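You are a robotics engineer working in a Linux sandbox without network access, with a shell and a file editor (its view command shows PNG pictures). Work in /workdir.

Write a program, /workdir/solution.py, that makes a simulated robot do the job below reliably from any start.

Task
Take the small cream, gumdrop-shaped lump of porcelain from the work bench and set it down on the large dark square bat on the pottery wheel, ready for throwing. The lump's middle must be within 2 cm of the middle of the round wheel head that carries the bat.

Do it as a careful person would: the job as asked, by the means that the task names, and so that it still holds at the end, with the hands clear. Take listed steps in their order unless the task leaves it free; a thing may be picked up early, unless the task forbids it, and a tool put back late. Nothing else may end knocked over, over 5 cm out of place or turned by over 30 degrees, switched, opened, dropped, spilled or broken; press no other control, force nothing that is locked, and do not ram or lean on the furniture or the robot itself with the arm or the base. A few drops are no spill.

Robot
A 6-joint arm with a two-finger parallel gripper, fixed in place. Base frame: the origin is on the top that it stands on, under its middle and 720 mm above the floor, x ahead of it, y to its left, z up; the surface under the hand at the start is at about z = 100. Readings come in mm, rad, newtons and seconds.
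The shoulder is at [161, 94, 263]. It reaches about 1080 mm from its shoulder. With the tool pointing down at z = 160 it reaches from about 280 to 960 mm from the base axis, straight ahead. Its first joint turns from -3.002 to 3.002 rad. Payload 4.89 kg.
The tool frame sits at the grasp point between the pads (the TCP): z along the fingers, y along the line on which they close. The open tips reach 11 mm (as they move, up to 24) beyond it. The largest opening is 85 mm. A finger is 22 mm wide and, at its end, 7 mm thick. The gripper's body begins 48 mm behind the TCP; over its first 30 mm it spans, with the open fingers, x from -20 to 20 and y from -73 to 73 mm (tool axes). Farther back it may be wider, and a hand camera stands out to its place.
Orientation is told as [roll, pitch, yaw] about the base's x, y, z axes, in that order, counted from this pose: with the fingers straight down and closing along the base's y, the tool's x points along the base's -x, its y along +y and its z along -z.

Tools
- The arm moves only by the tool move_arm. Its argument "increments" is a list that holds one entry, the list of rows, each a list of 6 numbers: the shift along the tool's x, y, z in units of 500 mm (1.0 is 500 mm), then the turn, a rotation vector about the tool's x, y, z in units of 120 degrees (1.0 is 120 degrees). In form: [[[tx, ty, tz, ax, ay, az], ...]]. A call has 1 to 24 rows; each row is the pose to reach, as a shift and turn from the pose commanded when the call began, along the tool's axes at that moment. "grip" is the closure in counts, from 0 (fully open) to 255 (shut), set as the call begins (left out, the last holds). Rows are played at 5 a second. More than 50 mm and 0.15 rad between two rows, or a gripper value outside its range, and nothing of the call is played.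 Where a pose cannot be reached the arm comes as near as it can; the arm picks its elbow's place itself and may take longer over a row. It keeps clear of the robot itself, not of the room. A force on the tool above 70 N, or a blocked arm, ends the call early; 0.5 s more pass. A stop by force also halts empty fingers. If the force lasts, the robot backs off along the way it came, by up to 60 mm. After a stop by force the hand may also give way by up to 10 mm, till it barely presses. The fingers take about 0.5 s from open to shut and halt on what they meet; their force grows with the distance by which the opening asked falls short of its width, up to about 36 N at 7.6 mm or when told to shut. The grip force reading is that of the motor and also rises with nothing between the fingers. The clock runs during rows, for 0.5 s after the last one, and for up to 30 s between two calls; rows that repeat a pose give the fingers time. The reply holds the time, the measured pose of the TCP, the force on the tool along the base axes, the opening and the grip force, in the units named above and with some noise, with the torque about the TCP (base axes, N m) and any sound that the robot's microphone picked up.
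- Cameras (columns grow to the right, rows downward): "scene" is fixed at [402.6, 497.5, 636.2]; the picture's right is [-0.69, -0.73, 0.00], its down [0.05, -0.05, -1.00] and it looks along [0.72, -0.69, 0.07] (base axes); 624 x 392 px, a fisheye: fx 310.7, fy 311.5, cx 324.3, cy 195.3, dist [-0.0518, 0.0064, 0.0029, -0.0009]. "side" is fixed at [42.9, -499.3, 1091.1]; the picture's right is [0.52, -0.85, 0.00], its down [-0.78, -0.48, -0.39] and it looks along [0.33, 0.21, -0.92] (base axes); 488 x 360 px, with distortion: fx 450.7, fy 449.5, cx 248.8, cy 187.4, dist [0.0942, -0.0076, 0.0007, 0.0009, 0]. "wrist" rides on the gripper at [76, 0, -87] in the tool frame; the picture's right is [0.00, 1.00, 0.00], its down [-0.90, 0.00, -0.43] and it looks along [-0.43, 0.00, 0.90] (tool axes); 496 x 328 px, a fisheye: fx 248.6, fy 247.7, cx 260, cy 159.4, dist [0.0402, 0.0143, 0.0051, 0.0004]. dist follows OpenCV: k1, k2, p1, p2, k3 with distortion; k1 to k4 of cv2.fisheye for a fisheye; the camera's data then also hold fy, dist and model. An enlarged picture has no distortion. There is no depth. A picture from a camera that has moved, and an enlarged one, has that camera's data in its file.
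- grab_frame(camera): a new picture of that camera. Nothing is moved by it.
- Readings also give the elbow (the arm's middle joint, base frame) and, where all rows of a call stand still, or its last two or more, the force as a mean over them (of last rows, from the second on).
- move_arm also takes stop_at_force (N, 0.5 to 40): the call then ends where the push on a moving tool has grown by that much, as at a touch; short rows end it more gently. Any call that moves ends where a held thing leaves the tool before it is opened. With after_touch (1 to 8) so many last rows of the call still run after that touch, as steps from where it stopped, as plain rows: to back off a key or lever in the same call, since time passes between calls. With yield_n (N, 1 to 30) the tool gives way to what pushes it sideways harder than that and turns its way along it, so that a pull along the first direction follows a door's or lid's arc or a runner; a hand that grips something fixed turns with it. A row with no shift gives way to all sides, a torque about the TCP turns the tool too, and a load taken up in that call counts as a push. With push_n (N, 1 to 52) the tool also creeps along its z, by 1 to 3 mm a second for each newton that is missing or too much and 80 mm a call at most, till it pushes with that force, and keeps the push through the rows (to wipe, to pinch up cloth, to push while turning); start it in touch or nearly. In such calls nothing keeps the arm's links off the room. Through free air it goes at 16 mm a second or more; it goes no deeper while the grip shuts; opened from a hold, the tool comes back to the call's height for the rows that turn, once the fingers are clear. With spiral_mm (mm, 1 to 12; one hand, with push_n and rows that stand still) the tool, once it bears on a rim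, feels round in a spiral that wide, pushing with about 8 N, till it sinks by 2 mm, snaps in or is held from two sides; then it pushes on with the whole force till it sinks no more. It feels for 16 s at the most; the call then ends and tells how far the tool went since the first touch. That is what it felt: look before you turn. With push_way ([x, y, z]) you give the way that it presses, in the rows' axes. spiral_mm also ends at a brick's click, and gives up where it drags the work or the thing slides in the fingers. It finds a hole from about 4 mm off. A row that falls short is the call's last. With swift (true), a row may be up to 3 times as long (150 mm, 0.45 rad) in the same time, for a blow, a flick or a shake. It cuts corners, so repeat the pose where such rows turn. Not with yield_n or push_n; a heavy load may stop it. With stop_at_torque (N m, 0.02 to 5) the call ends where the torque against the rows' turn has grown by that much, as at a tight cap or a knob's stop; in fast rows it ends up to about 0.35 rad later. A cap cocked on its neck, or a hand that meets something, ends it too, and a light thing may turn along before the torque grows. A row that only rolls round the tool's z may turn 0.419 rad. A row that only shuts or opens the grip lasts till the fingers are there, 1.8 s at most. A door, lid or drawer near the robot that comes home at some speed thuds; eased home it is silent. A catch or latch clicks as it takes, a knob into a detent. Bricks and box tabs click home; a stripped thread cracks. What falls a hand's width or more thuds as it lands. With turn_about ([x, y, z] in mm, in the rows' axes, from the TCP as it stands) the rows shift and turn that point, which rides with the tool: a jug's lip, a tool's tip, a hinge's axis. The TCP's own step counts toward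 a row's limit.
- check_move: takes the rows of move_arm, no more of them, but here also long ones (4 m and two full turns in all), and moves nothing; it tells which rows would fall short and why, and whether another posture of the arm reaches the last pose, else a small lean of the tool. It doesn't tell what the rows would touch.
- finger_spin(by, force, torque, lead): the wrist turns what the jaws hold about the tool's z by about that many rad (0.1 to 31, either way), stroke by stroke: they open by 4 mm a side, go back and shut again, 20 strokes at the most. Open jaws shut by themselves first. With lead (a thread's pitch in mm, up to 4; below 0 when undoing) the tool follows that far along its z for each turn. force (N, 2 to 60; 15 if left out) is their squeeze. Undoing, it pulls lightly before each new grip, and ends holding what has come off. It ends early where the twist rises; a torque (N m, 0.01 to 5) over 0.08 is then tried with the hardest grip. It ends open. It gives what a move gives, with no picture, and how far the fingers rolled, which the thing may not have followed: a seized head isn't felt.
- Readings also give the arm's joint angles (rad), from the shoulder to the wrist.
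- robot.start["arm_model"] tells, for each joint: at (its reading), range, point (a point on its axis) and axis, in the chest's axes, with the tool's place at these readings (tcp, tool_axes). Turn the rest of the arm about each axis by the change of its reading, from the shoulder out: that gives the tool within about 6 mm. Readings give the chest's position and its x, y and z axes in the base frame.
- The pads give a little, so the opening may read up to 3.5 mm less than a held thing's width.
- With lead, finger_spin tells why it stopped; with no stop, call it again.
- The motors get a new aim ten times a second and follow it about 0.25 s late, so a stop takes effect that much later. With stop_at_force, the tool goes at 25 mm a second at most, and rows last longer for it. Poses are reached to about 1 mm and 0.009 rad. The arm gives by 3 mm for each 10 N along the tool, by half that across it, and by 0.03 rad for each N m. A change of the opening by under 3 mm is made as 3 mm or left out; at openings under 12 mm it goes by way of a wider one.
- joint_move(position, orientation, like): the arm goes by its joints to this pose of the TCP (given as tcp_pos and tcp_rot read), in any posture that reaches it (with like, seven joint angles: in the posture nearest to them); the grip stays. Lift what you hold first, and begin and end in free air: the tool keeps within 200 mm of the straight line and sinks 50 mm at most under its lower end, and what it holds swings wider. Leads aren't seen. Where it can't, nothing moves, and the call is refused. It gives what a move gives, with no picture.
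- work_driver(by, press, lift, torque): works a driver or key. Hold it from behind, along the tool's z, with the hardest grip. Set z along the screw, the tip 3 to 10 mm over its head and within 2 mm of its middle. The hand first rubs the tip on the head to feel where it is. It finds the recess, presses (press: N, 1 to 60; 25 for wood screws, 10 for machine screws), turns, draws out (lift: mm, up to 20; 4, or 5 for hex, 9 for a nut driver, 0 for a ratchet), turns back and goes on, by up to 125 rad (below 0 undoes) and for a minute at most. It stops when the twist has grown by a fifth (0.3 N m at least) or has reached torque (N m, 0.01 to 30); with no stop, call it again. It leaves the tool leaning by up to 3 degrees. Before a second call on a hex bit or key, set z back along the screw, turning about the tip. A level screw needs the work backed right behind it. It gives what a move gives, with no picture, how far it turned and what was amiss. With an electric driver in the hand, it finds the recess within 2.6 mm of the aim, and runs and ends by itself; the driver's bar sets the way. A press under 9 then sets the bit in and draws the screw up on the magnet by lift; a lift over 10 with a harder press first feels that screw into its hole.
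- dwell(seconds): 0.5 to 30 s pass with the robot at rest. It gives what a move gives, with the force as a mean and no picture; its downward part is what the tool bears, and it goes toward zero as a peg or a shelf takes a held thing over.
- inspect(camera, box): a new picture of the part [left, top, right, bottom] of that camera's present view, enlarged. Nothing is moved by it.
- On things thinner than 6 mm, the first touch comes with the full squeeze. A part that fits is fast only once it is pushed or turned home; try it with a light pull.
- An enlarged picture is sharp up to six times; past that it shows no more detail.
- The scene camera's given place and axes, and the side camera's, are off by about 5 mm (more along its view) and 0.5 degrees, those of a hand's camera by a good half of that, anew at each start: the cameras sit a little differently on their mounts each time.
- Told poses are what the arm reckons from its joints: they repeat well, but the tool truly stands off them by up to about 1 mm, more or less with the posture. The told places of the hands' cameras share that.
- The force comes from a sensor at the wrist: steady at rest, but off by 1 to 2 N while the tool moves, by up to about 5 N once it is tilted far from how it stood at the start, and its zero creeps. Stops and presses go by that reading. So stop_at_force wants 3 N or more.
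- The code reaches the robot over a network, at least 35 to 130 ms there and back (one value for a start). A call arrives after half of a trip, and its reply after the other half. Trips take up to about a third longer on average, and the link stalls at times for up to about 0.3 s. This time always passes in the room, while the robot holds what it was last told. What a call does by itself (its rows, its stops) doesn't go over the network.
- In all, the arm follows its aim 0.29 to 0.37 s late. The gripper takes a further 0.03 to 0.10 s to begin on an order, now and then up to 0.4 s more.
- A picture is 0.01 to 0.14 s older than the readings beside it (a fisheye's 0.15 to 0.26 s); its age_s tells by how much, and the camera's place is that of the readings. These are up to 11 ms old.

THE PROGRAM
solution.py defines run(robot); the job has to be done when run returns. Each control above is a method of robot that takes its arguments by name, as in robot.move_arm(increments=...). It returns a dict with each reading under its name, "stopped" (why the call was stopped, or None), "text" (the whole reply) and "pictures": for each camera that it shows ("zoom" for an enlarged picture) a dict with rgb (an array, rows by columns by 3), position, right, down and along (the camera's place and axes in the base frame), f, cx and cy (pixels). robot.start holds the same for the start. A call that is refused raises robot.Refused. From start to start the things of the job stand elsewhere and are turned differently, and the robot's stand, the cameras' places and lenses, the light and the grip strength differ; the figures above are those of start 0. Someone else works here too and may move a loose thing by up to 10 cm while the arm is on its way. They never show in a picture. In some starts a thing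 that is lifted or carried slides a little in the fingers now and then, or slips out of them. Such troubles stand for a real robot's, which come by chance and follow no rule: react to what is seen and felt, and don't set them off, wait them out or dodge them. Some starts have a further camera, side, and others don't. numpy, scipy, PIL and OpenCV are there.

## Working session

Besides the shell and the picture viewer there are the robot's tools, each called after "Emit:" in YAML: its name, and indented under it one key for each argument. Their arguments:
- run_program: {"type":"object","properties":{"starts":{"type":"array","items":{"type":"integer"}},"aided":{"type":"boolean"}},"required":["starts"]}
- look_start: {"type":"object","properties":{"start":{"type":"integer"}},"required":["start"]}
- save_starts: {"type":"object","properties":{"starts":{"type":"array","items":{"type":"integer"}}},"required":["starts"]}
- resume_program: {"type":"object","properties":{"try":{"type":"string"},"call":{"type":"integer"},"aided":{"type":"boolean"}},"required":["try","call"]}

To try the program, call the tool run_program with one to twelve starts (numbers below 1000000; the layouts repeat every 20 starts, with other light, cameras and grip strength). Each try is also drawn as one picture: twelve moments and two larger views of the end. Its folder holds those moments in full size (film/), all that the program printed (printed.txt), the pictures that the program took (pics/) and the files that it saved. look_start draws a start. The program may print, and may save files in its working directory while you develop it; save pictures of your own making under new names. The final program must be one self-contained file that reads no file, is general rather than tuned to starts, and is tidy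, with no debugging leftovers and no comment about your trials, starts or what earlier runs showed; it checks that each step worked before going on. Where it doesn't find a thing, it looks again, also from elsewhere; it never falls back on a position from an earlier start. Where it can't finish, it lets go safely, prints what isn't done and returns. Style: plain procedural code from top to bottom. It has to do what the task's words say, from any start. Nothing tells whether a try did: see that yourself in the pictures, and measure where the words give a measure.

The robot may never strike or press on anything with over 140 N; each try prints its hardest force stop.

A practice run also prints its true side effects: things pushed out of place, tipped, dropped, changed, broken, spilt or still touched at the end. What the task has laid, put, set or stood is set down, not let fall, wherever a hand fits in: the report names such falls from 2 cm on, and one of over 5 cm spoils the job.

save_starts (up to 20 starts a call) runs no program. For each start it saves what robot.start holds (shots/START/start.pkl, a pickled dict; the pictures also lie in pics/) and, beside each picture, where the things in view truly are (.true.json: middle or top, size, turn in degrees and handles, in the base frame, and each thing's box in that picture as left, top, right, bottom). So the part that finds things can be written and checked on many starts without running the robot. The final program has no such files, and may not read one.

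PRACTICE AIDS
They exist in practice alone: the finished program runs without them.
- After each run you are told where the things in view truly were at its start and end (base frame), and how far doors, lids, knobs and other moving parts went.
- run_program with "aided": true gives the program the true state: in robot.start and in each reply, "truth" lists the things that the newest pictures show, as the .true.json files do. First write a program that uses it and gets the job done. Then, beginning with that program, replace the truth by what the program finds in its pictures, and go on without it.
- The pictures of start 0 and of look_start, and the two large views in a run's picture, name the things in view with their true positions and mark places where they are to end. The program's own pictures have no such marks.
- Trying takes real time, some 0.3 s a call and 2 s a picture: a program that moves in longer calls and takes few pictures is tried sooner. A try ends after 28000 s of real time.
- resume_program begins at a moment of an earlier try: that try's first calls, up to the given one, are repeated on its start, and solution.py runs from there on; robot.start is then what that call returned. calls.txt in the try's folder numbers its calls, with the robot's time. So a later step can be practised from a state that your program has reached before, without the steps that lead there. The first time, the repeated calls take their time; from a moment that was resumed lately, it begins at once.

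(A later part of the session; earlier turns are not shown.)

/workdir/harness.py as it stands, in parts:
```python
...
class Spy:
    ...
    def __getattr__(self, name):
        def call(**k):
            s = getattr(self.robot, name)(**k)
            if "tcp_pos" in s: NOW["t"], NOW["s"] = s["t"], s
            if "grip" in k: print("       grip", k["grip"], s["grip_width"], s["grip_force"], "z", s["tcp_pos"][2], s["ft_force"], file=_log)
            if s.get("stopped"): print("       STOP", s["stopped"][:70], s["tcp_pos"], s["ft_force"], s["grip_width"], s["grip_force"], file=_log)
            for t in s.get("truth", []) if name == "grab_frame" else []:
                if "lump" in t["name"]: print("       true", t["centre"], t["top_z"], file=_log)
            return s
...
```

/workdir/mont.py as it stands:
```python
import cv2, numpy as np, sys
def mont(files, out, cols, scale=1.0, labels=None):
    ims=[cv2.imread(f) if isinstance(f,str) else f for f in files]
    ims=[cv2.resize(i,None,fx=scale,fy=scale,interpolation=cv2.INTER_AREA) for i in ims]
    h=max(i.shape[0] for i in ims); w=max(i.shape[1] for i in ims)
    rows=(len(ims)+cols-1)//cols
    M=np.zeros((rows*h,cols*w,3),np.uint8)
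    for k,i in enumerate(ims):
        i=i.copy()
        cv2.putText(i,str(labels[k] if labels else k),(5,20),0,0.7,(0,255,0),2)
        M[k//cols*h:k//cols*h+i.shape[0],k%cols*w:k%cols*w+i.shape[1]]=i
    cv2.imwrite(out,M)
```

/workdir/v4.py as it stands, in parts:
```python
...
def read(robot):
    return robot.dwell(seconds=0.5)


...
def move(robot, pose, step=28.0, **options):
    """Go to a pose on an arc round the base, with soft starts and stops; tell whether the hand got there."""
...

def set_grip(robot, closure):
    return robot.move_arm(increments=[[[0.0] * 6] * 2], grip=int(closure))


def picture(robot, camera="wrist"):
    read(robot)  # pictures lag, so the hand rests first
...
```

View /workdir/runs/020_start333344/film.png

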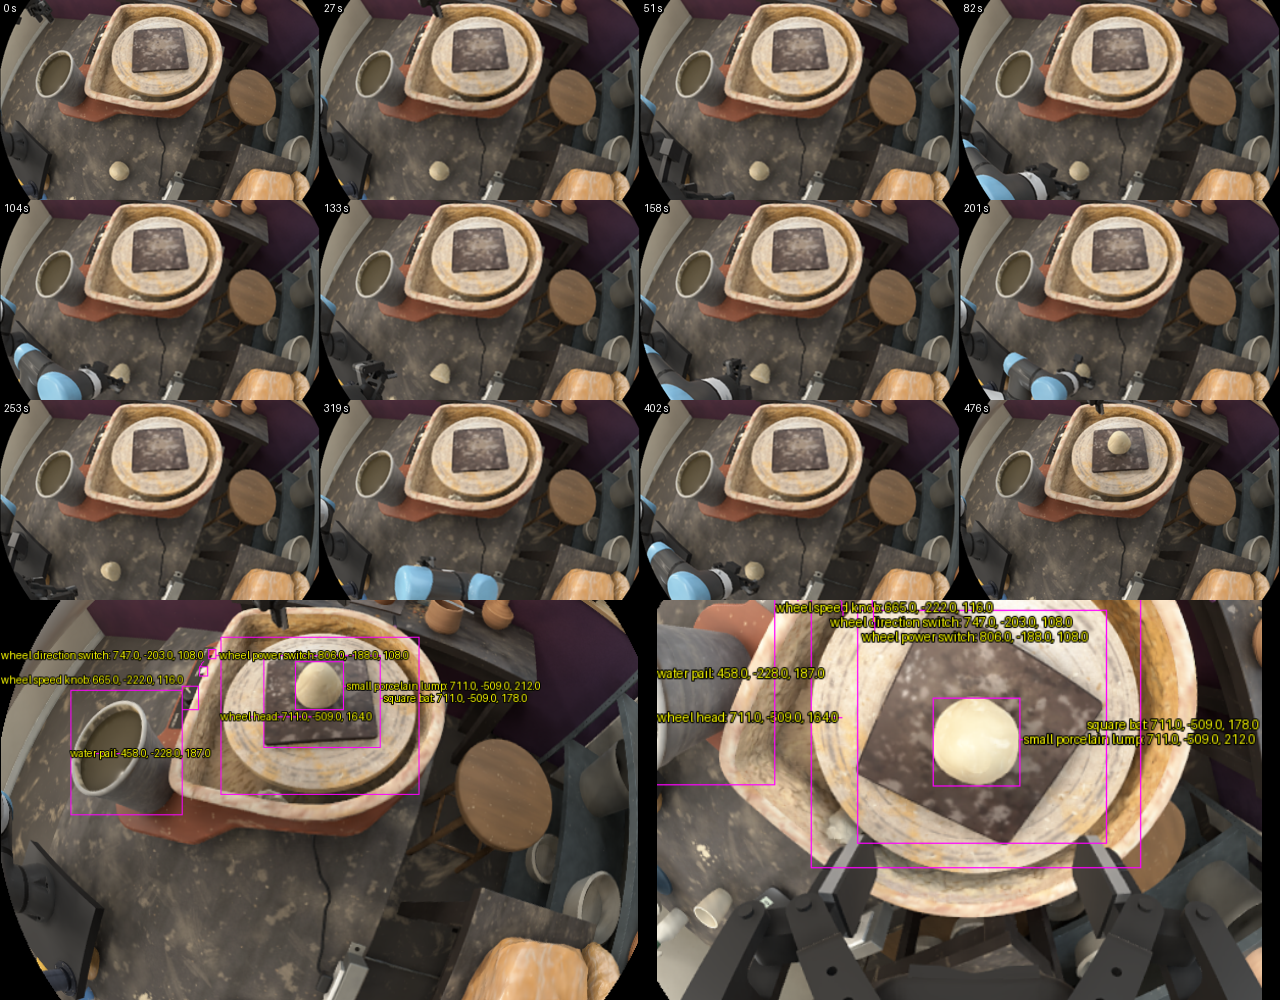

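```bash
cd /workdir && ls runs/020_start333344 runs/020_start333344/film; sed -n '56,90p' runs/020_start333344/calls.txt | cut -c1-160 | tr '\n' ';'; echo; cat runs/020_start333344/printed.txt; python - <<'E'
from mont import mont
d='runs/020_start333344/pics/'
mont([d+n+'_wrist.png' for n in ('072','098','241','281')],'v/a.png',2,1.0,['before 1st grasp','after 1st lift','stood up','before last grasp'])
E
```

```text
runs/020_start333344:
calls.txt
film
film.png
pics
printed.txt
solution.py

runs/020_start333344/film:
00_0s.png
01_27s.png
02_51s.png
03_82s.png
04_104s.png
05_133s.png
06_158s.png
07_201s.png
08_253s.png
09_319s.png
10_402s.png
11_476s.png
56 92.8 s move_arm;57 93.9 s dwell;58 94.0 s grab_frame;59 95.2 s dwell;60 97.4 s move_arm;61 98.5 s dwell;62 99.8 s move_arm;63 100.9 s move_arm;64 102.0 s dwell;65 103.8 s move_arm;66 104.8 s dwell;67 106.2 s move_arm;68 107.3 s move_arm;69 108.4 s move_arm;70 109.5 s move_arm;71 110.6 s move_arm;72 111.8 s move_arm;73 112.9 s move_arm;74 114.0 s move_arm;75 115.3 s move_arm;76 116.4 s dwell;77 118.1 s move_arm;78 119.2 s dwell;79 120.3 s dwell;80 120.3 s grab_frame;81 121.7 s dwell;82 122.8 s dwell;83 124.5 s move_arm;84 125.5 s dwell;85 125.6 s grab_frame;86 127.0 s dwell;87 128.1 s dwell;88 132.6 s move_arm;89 137.1 s move_arm;90 138.2 s dwell;
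Done: the lump stands on the bat, 0 mm from the wheel's middle.
```

View /workdir/v/a.png

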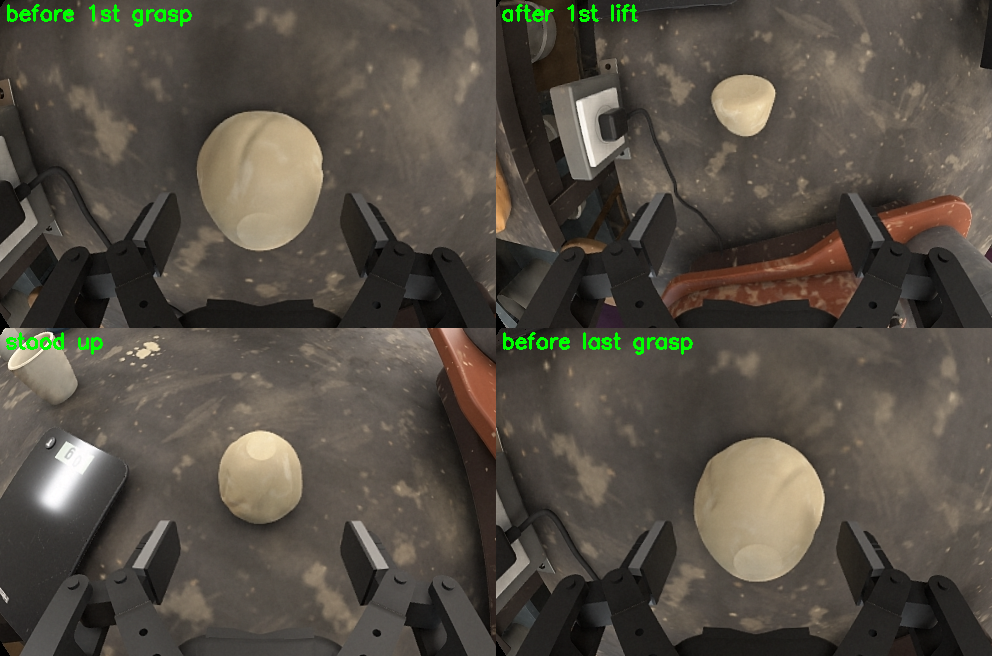

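```bash
cd /workdir && cp solution.py final_candidate.py && cat v4.py harness.py > solution.py && for d in runs/020_start58221 runs/020_start648127; do sed -n '56,70p' $d/calls.txt | tr '\n' ';'; echo; done
```

```text
56 92.6 s move_arm;57 93.7 s dwell;58 93.7 s grab_frame;59 95.0 s dwell;60 97.1 s move_arm;61 98.2 s dwell;62 99.5 s move_arm;63 100.6 s move_arm;64 102.0 s move_arm;65 103.1 s move_arm;66 104.2 s move_arm;67 105.3 s dwell;68 109.0 s move_arm;69 110.0 s dwell;70 111.1 s dwell;
56 94.3 s move_arm;57 95.4 s dwell;58 95.5 s grab_frame;59 96.8 s dwell;60 99.0 s move_arm;61 100.0 s dwell;62 101.4 s move_arm;63 102.6 s move_arm;64 104.4 s move_arm;65 105.8 s move_arm;66 107.0 s move_arm;67 108.1 s dwell;68 111.7 s move_arm;69 112.7 s dwell;70 113.8 s dwell;
```

Emit:
run_program:
  starts: [333344]
  aided: true

```text
start 333344: the program ran to its end; ended at 157 s after 94 calls; force stops 0; side effects: none; picture: runs/021_start333344/film.png
truly, at the start (base frame, mm): small porcelain lump middle [241.0, -520.0, 30.0]; wheel head top [711.0, -509.0, 173.0], turned 180.0 degrees; water pail middle [458.0, -228.0, 187.0], turned -180.0 degrees; wheel speed knob middle [665.0, -222.0, 116.0], turned to 0.0 degrees (shut 0.0, open 200.0); wheel direction switch middle [747.0, -203.0, 108.0], turned to 14.0 degrees (shut 14.0, open -14.0); wheel power switch middle [806.0, -188.0, 108.0], turned to 14.0 degrees (shut 14.0, open -14.0)
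truly, at the end (base frame, mm): small porcelain lump middle [711.0, -509.0, 212.0]; square bat middle [711.0, -509.0, 178.0], turned -154.0 degrees; wheel head middle [711.0, -509.0, 164.0], turned to 0.0 degrees (shut 0.0, open 360.0); wheel speed knob middle [665.0, -222.0, 116.0], turned to 0.0 degrees (shut 0.0, open 200.0); wheel direction switch middle [747.0, -203.0, 108.0], turned to 14.0 degrees (shut 14.0, open -14.0); water pail middle [458.0, -228.0, 187.0], turned -180.0 degrees; wheel power switch middle [806.0, -188.0, 108.0], turned to 14.0 degrees (shut 14.0, open -14.0)
truly, parts that move: wheel speed knob turns from 0 (shut) to 200 (open) degrees: 0 at the start, 0 to 0 on the way, 0 at the end; wheel direction switch turns from 14 (shut) to -14 (open) degrees: 14 at the start, 14 to 14 on the way, 14 at the end; wheel power switch turns from 14 (shut) to -14 (open) degrees: 14 at the start, 14 to 14 on the way, 14 at the end; wheel head turns from 0 (shut) to 360 (open) degrees: -0 at the start, -0 to -0 on the way, 0 at the end; clay scale tare button slides from 0 (shut) to 2 (open) mm: -0 at the start, -0 to -0 on the way, -0 at the end; wheel head turns from 0 (shut) to 360 (open) degrees: 0 at the start, 0 to 0 on the way, 0 at the end
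Done: the lump stands on the bat, 1 mm from the wheel's middle.
```

```bash
cd /workdir && cp final_candidate.py solution.py && md5sum solution.py && grep -v "see_lumps\|see_wheel\|       true" runs/021_start333344/log.txt | cut -c1-170 | head -70
```

```text
f7695bb33782265dc9a1c5d84c67931e  solution.py
       grip 0 85.2 0.0 z 374.3 [0.4, 0.2, 0.1]
  26.8 measure_wheel([707.1, -513.7, 179.7]) -> [711.1, -509.6, 169.0]
  76.8 measure_lump([237.2, -526.3, 61.0]) -> {[240.4, -520.8, 30.4] U az0 m0.59}
  76.8 plan({[240.4, -520.8, 30.4] U az0 m0.59}, [711.1, -509.6, 208.0], [230.5, -499.4, 0.0], 0) -> ([240.36, -520.81, 29.5, 0.02, 0.0], [711.12, -509.57, 207.97, 0.02, 
       grip 18 79.2 0.8 z 29.4 [0.2, -1.3, 0.5]
       grip 28 75.9 3.6 z 29.4 [0.8, -1.0, 1.5]
       grip 38 74.1 8.9 z 29.8 [1.0, -2.6, 2.3]
       grip 48 72.3 17.6 z 30.4 [0.4, -1.1, 3.0]
 104.7 hold() -> True
 104.7 pick_up([240.36, -520.81, 29.5, 0.02, 0.0], [240.4, -520.8, 30.4]) -> True
 110.4 hold() -> True
 119.6 hold() -> True
       STOP stopped in row 13: the force on the tool changed by as much as was ask [711.1, -509.8, 213.3] [-1.0, 0.8, -1.4] 72.0 15.7
       short of [711.12, -509.57, 177.97, 0.02, 0.0] at [711.1, -509.8, 213.3]
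 131.2 carry([240.36, -520.81, 29.5, 0.02, 0.0], [711.12, -509.57, 207.97, 0.02, 0.0]) -> True
       grip 0 85.2 0.1 z 213.0 [-0.4, 0.3, -0.5]
 156.6 measure_lump([709.0, -509.4, 209.1]) -> {[710.4, -509.2, 213.5] U az0 m0.57}
```

```bash
cd /workdir && cat > solution.py <<'E'
def run(robot):
    s = robot.start
    print("at resume:", s["t"], s["tcp_pos"], "width", s["grip_width"], "force", s["grip_force"], s["ft_force"])
    for _ in range(3):
        s = robot.dwell(seconds=0.5)
        print("dwell:", s["t"], "width", s["grip_width"], "force", s["grip_force"], s["ft_force"])
E
```

```text
(no output)
```

Emit:
resume_program:
  try: "runs/020_start333344"
  call: 63

```text
start 333344: the program ran to its end; ended at 104 s after 3 calls; force stops 0; side effects: clay is still touched; picture: runs/022_start333344/film.png
truly, at the start (base frame, mm): small porcelain lump middle [241.0, -520.0, 30.0]; wheel head top [711.0, -509.0, 173.0], turned 180.0 degrees; water pail middle [458.0, -228.0, 187.0], turned -180.0 degrees; wheel speed knob middle [665.0, -222.0, 116.0], turned to 0.0 degrees (shut 0.0, open 200.0); wheel direction switch middle [747.0, -203.0, 108.0], turned to 14.0 degrees (shut 14.0, open -14.0); wheel power switch middle [806.0, -188.0, 108.0], turned to 14.0 degrees (shut 14.0, open -14.0)
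truly, at the end (base frame, mm): small porcelain lump middle [241.0, -520.0, 30.0]; wheel head top [711.0, -509.0, 173.0], turned 180.0 degrees; pottery wheel cord middle [370.0, -647.0, 8.0]; pottery wheel plug middle [250.0, -713.0, 70.0], turned -180.0 degrees; clay scale middle [23.0, -650.0, 9.0], turned 180.0 degrees; clay scale tare button middle [-32.0, -564.0, 19.0], slid to -0.0 (shut 0.0, open 2.0); bisque beaker middle [-127.0, -480.0, 45.0], turned 180.0 degrees; water pail middle [458.0, -228.0, 187.0], turned -180.0 degrees
truly, parts that move: wheel speed knob turns from 0 (shut) to 200 (open) degrees: 0 at the start, 0 to 0 on the way, 0 at the end; wheel direction switch turns from 14 (shut) to -14 (open) degrees: 14 at the start, 14 to 14 on the way, 14 at the end; wheel power switch turns from 14 (shut) to -14 (open) degrees: 14 at the start, 14 to 14 on the way, 14 at the end; wheel head turns from 0 (shut) to 360 (open) degrees: -0 at the start, -0 to -0 on the way, -0 at the end; clay scale tare button slides from 0 (shut) to 2 (open) mm: -0 at the start, -0 to -0 on the way, -0 at the end
at resume: 100.9 [240.4, -521.0, 30.7] width 72.0 force 22.6 [0.3, 0.4, 5.1]
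dwell: 102.0 width 75.6 force 4.2 [0.7, -1.1, 1.1]
dwell: 103.0 width 75.6 force 4.8 [0.8, -0.6, 1.2]
dwell: 104.1 width 75.6 force 4.3 [0.4, -0.8, 1.1]
```

```bash
cd /workdir && cp final_candidate.py solution.py && md5sum solution.py
```

```text
f7695bb33782265dc9a1c5d84c67931e  solution.py
```

```bash
cd /workdir && cp v4.py v5.py && python - <<'E'
s=open('v5.py').read()
old='''def set_grip(robot, closure):
    return robot.move_arm(increments=[[[0.0] * 6] * 2], grip=int(closure))
'''
new='''def set_grip(robot, closure):
    """Set the fingers and read them once they rest, since their force overshoots while they move."""
    robot.move_arm(increments=[[[0.0] * 6] * 3], grip=int(closure))
    return read(robot)
'''
assert old in s
open('v5.py','w').write(s.replace(old,new))
E
diff v4.py v5.py; grep -h "STOP stopped" runs/01[2-7]*/log.txt | awk '{print int($NF)}' | sort -n | uniq -c | tr '\n' ';'; cat v5.py harness.py | sed 's/if "grip" in k: print/if name=="dwell" and NOW.pop("g",0): print("       settled", s["grip_width"], s["grip_force"], file=_log)\n            if "grip" in k: NOW["g"]=1; print/' > solution.py; python -c "import ast;ast.parse(open('solution.py').read())" && echo ok
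```

```text
343c343,345
<     return robot.move_arm(increments=[[[0.0] * 6] * 2], grip=int(closure))
---
>     """Set the fingers and read them once they rest, since their force overshoots while they move."""
>     robot.move_arm(increments=[[[0.0] * 6] * 3], grip=int(closure))
>     return read(robot)
     10 0;      3 1;      1 4;      1 12;      1 13;      7 14;     19 15;     11 16;      9 17;     17 18;      6 19;      1 20;      1 21;ok
```

Emit:
run_program:
  starts: [333344,2042,15,26]
  aided: true

```text
start 333344: the program ran to its end; ended at 168 s after 103 calls; force stops 0; side effects: none; picture: runs/023_start333344/film.png
truly, at the start (base frame, mm): small porcelain lump middle [241.0, -520.0, 30.0]; wheel head top [711.0, -509.0, 173.0], turned 180.0 degrees; water pail middle [458.0, -228.0, 187.0], turned -180.0 degrees; wheel speed knob middle [665.0, -222.0, 116.0], turned to 0.0 degrees (shut 0.0, open 200.0); wheel direction switch middle [747.0, -203.0, 108.0], turned to 14.0 degrees (shut 14.0, open -14.0); wheel power switch middle [806.0, -188.0, 108.0], turned to 14.0 degrees (shut 14.0, open -14.0)
truly, at the end (base frame, mm): small porcelain lump middle [711.0, -509.0, 212.0]; square bat middle [711.0, -509.0, 178.0], turned -154.0 degrees; wheel head middle [711.0, -509.0, 164.0], turned to 0.0 degrees (shut 0.0, open 360.0); wheel speed knob middle [665.0, -222.0, 116.0], turned to 0.0 degrees (shut 0.0, open 200.0); wheel direction switch middle [747.0, -203.0, 108.0], turned to 14.0 degrees (shut 14.0, open -14.0); water pail middle [458.0, -228.0, 187.0], turned -180.0 degrees; wheel power switch middle [806.0, -188.0, 108.0], turned to 14.0 degrees (shut 14.0, open -14.0)
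truly, parts that move: wheel speed knob turns from 0 (shut) to 200 (open) degrees: 0 at the start, 0 to 0 on the way, 0 at the end; wheel direction switch turns from 14 (shut) to -14 (open) degrees: 14 at the start, 14 to 14 on the way, 14 at the end; wheel power switch turns from 14 (shut) to -14 (open) degrees: 14 at the start, 14 to 14 on the way, 14 at the end; wheel head turns from 0 (shut) to 360 (open) degrees: -0 at the start, -0 to -0 on the way, 0 at the end; clay scale tare button slides from 0 (shut) to 2 (open) mm: -0 at the start, -0 to -0 on the way, -0 at the end; wheel head turns from 0 (shut) to 360 (open) degrees: 0 at the start, 0 to 0 on the way, 0 at the end
Done: the lump stands on the bat, 0 mm from the wheel's middle.

start 2042: the program ran to its end; ended at 184 s after 110 calls; force stops 0; side effects: none; picture: runs/023_start2042/film.png
truly, at the start (base frame, mm): small porcelain lump middle [241.0, -520.0, 30.0]; wheel head top [711.0, -509.0, 173.0], turned 180.0 degrees; water pail middle [458.0, -228.0, 187.0], turned -180.0 degrees
truly, at the end (base frame, mm): small porcelain lump middle [711.0, -507.0, 212.0]; wheel head top [711.0, -509.0, 173.0], turned -180.0 degrees; square bat middle [710.0, -509.0, 178.0], turned -154.0 degrees; wheel head middle [711.0, -509.0, 164.0], turned to 0.0 degrees (shut 0.0, open 360.0); wheel speed knob middle [665.0, -222.0, 116.0], turned to 0.0 degrees (shut 0.0, open 200.0); wheel direction switch middle [747.0, -203.0, 108.0], turned to 14.0 degrees (shut 14.0, open -14.0); water pail middle [458.0, -228.0, 187.0], turned -180.0 degrees; wheel power switch middle [806.0, -188.0, 108.0], turned to 14.0 degrees (shut 14.0, open -14.0)
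truly, parts that move: wheel head turns from 0 (shut) to 360 (open) degrees: -0 at the start, -0 to -0 on the way, 0 at the end; wheel speed knob turns from 0 (shut) to 200 (open) degrees: 0 at the start, 0 to 0 on the way, 0 at the end; wheel direction switch turns from 14 (shut) to -14 (open) degrees: 14 at the start, 14 to 14 on the way, 14 at the end; wheel power switch turns from 14 (shut) to -14 (open) degrees: 14 at the start, 14 to 14 on the way, 14 at the end; clay scale tare button slides from 0 (shut) to 2 (open) mm: -0 at the start, -0 to -0 on the way, -0 at the end
Done: the lump stands on the bat, 2 mm from the wheel's middle.

start 15: the program ran to its end; ended at 165 s after 105 calls; force stops 0; side effects: none; picture: runs/023_start15/film.png
truly, at the start (base frame, mm): small porcelain lump middle [241.0, -520.0, 30.0]; wheel head top [711.0, -509.0, 173.0], turned 180.0 degrees; water pail middle [458.0, -228.0, 187.0], turned -180.0 degrees; wheel speed knob middle [665.0, -222.0, 116.0], turned to 0.0 degrees (shut 0.0, open 200.0); wheel direction switch middle [747.0, -203.0, 108.0], turned to 14.0 degrees (shut 14.0, open -14.0); square bat middle [711.0, -509.0, 178.0], turned -154.0 degrees
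truly, at the end (base frame, mm): small porcelain lump middle [711.0, -509.0, 212.0]; wheel head top [711.0, -509.0, 173.0], turned -180.0 degrees; square bat middle [711.0, -509.0, 178.0], turned -154.0 degrees; wheel head middle [711.0, -509.0, 164.0], turned to 0.0 degrees (shut 0.0, open 360.0); wheel speed knob middle [665.0, -222.0, 116.0], turned to 0.0 degrees (shut 0.0, open 200.0); wheel direction switch middle [747.0, -203.0, 108.0], turned to 14.0 degrees (shut 14.0, open -14.0); water pail middle [458.0, -228.0, 187.0], turned -180.0 degrees; wheel power switch middle [806.0, -188.0, 108.0], turned to 14.0 degrees (shut 14.0, open -14.0)
truly, parts that move: wheel speed knob turns from 0 (shut) to 200 (open) degrees: 0 at the start, 0 to 0 on the way, 0 at the end; wheel direction switch turns from 14 (shut) to -14 (open) degrees: 14 at the start, 14 to 14 on the way, 14 at the end; wheel head turns from 0 (shut) to 360 (open) degrees: -0 at the start, -0 to -0 on the way, 0 at the end; wheel power switch turns from 14 (shut) to -14 (open) degrees: 14 at the start, 14 to 14 on the way, 14 at the end; clay scale tare button slides from 0 (shut) to 2 (open) mm: -0 at the start, -0 to -0 on the way, -0 at the end
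Done: the lump stands on the bat, 1 mm from the wheel's middle.

start 26: the program ran to its end; ended at 170 s after 102 calls; force stops 0; side effects: none; picture: runs/023_start26/film.png
truly, at the start (base frame, mm): small porcelain lump middle [241.0, -520.0, 30.0]; wheel head top [711.0, -509.0, 173.0], turned 180.0 degrees; water pail middle [458.0, -228.0, 187.0], turned -180.0 degrees; wheel speed knob middle [665.0, -222.0, 116.0], turned to 0.0 degrees (shut 0.0, open 200.0); wheel direction switch middle [747.0, -203.0, 108.0], turned to 14.0 degrees (shut 14.0, open -14.0); wheel power switch middle [806.0, -188.0, 108.0], turned to 14.0 degrees (shut 14.0, open -14.0)
truly, at the end (base frame, mm): small porcelain lump middle [710.0, -508.0, 212.0]; wheel head top [711.0, -509.0, 173.0], turned -180.0 degrees; square bat middle [710.0, -509.0, 178.0], turned -154.0 degrees; wheel head middle [711.0, -509.0, 164.0], turned to 0.0 degrees (shut 0.0, open 360.0); wheel speed knob middle [665.0, -222.0, 116.0], turned to 0.0 degrees (shut 0.0, open 200.0); wheel direction switch middle [747.0, -203.0, 108.0], turned to 14.0 degrees (shut 14.0, open -14.0); water pail middle [458.0, -228.0, 187.0], turned -180.0 degrees; wheel power switch middle [806.0, -188.0, 108.0], turned to 14.0 degrees (shut 14.0, open -14.0)
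truly, parts that move: wheel speed knob turns from 0 (shut) to 200 (open) degrees: 0 at the start, 0 to 0 on the way, 0 at the end; wheel direction switch turns from 14 (shut) to -14 (open) degrees: 14 at the start, 14 to 14 on the way, 14 at the end; wheel power switch turns from 14 (shut) to -14 (open) degrees: 14 at the start, 14 to 14 on the way, 14 at the end; wheel head turns from 0 (shut) to 360 (open) degrees: -0 at the start, -0 to -0 on the way, 0 at the end; clay scale tare button slides from 0 (shut) to 2 (open) mm: -0 at the start, -0 to -0 on the way, -0 at the end
Done: the lump stands on the bat, 2 mm from the wheel's middle.
```

```bash
cd /workdir && for d in runs/023_*; do echo $d; grep "grip \|settled\|STOP" $d/log.txt | awk '/grip/{printf "%s:%s/%s", $2,$3,$4} /settled/{printf "->%s/%s  ", $2,$3} /STOP/{printf "[carried %s/%s] ", $(NF-1),$NF}'; echo; done; cp v5.py solution.py; md5sum solution.py
```

```text
runs/023_start15
0:85.2/0.0->85.2/0.0  18:79.2/0.1->79.2/0.0  28:77.2/3.1->77.2/2.8  38:75.2/8.4->75.2/8.2  48:73.6/14.1->73.6/13.9  58:72.4/16.9->72.4/16.6  [carried 72.0/16.1] 0:85.2/0.1->85.2/0.1  
runs/023_start2042
0:85.1/0.0->85.1/0.0  18:79.5/1.9->79.5/1.7  28:76.2/4.9->76.2/4.1  38:74.4/11.8->74.4/11.9  48:72.5/17.8->72.5/18.0  [carried 72.2/16.1] 0:84.7/0.1->84.7/0.0  
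runs/023_start26
0:85.2/0.1->85.2/0.1  18:79.2/0.8->79.2/0.2  28:76.0/3.9[carried 76.0/3.9] ->76.0/3.4  38:74.4/9.1->74.4/8.3  48:72.4/15.8->72.4/16.0  [carried 72.0/15.1] 0:84.8/0.0->84.8/0.1  
runs/023_start333344
0:85.2/0.0->85.2/0.1  18:79.2/0.7->79.2/0.6  28:75.9/3.2[carried 75.9/3.2] ->75.9/3.5  38:74.1/9.6->74.1/9.8  48:72.3/17.0->72.3/17.3  [carried 72.0/15.6] 0:85.2/0.0->85.2/0.1  
140fa4a9a1dc80751ad5103811276f90  solution.py
```

```bash
cd /workdir && grep -h -B2 -A2 "STOP" runs/023_start26/log.txt | cut -c1-200 | head -14; grep -h "STOP" runs/0*/log.txt | sed 's/row [0-9]*/row N/' | cut -c1-75 | sort | uniq -c
```

```text
       settled 79.2 0.2
       grip 28 76.0 3.9 z 30.5 [1.4, -1.9, 1.4]
       STOP stopped in row 3: the held thing left the tool; the commanded pose is  [242.1, -519.6, 30.5] [1.4, -1.9, 1.4] 76.0 3.9
       settled 76.0 3.4
       grip 38 74.4 9.1 z 30.9 [0.6, 0.5, 2.0]
--
 121.3 hold() -> True
 130.7 hold() -> True
       STOP stopped in row 13: the force on the tool changed by as much as was ask [711.7, -507.5, 214.2] [0.0, 1.9, -1.5] 72.0 15.1
       short of [711.86, -507.85, 181.08, 0.02, 0.0] at [711.7, -507.5, 214.2]
 142.4 carry([241.98, -519.19, 29.5, 0.02, 0.0], [711.86, -507.85, 211.08, 0.02, 0.0]) -> True
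     79        STOP stopped in row N: the force on the tool changed by as much as w
     15        STOP stopped in row N: the held thing left the tool; the commanded p
      2 STOP 104.5 stopped in row N: the force on the tool changed by as much as wa
      1 STOP 105.8 stopped in row N: the force on the tool changed by as much as wa
      1 STOP 106.1 stopped in row N: the force on the tool changed by as much as wa
      1 STOP 106.2 stopped in row N: the force on the tool changed by as much as wa
      1 STOP 106.3 stopped in row N: the force on the tool changed by as much as wa
      1 STOP 106.6 stopped in row N: the force on the tool changed by as much as wa
      1 STOP 107.3 stopped in row N: the force on the tool changed by as much as wa
      1 STOP 107.5 stopped in row N: the force on the tool changed by as much as wa
      1 STOP 107.6 stopped in row N: the force on the tool changed by as much as wa
      1 STOP 109.5 stopped in row N: the force on the tool changed by as much as wa
      1 STOP 110.0 stopped in row N: the force on the tool changed by as much as wa
      1 STOP 110.4 stopped in row N: the force on the tool changed by as much as wa
      1 STOP 111.4 stopped in row N: the force on the tool changed by as much as wa
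      1 STOP 113.6 stopped in row N: the force on the tool changed by as much as wa
      1 STOP 113.7 stopped in row N: the force on the tool changed by as much as wa
      1 STOP 113.9 stopped in row N: the force on the tool changed by as much as wa
      1 STOP 118.1 stopped in row N: the force on the tool changed by as much as wa
      1 STOP 119.2 stopped in row N: the force on the tool changed by as much as wa
      1 STOP 125.4 stopped in row N: the force on the tool changed by as much as wa
      1 STOP 128.3 stopped in row N: the force on the tool changed by as much as wa
      1 STOP 137.8 stopped in row N: the force on the tool changed by as much as wa
      1 STOP 142.5 stopped in row N: the force on the tool changed by as much as wa
```

```bash
cd /workdir && cmp v5.py solution.py && grep -c "open(\|_log\|truth" solution.py; md5sum solution.py
```

```text
0
140fa4a9a1dc80751ad5103811276f90  solution.py
```

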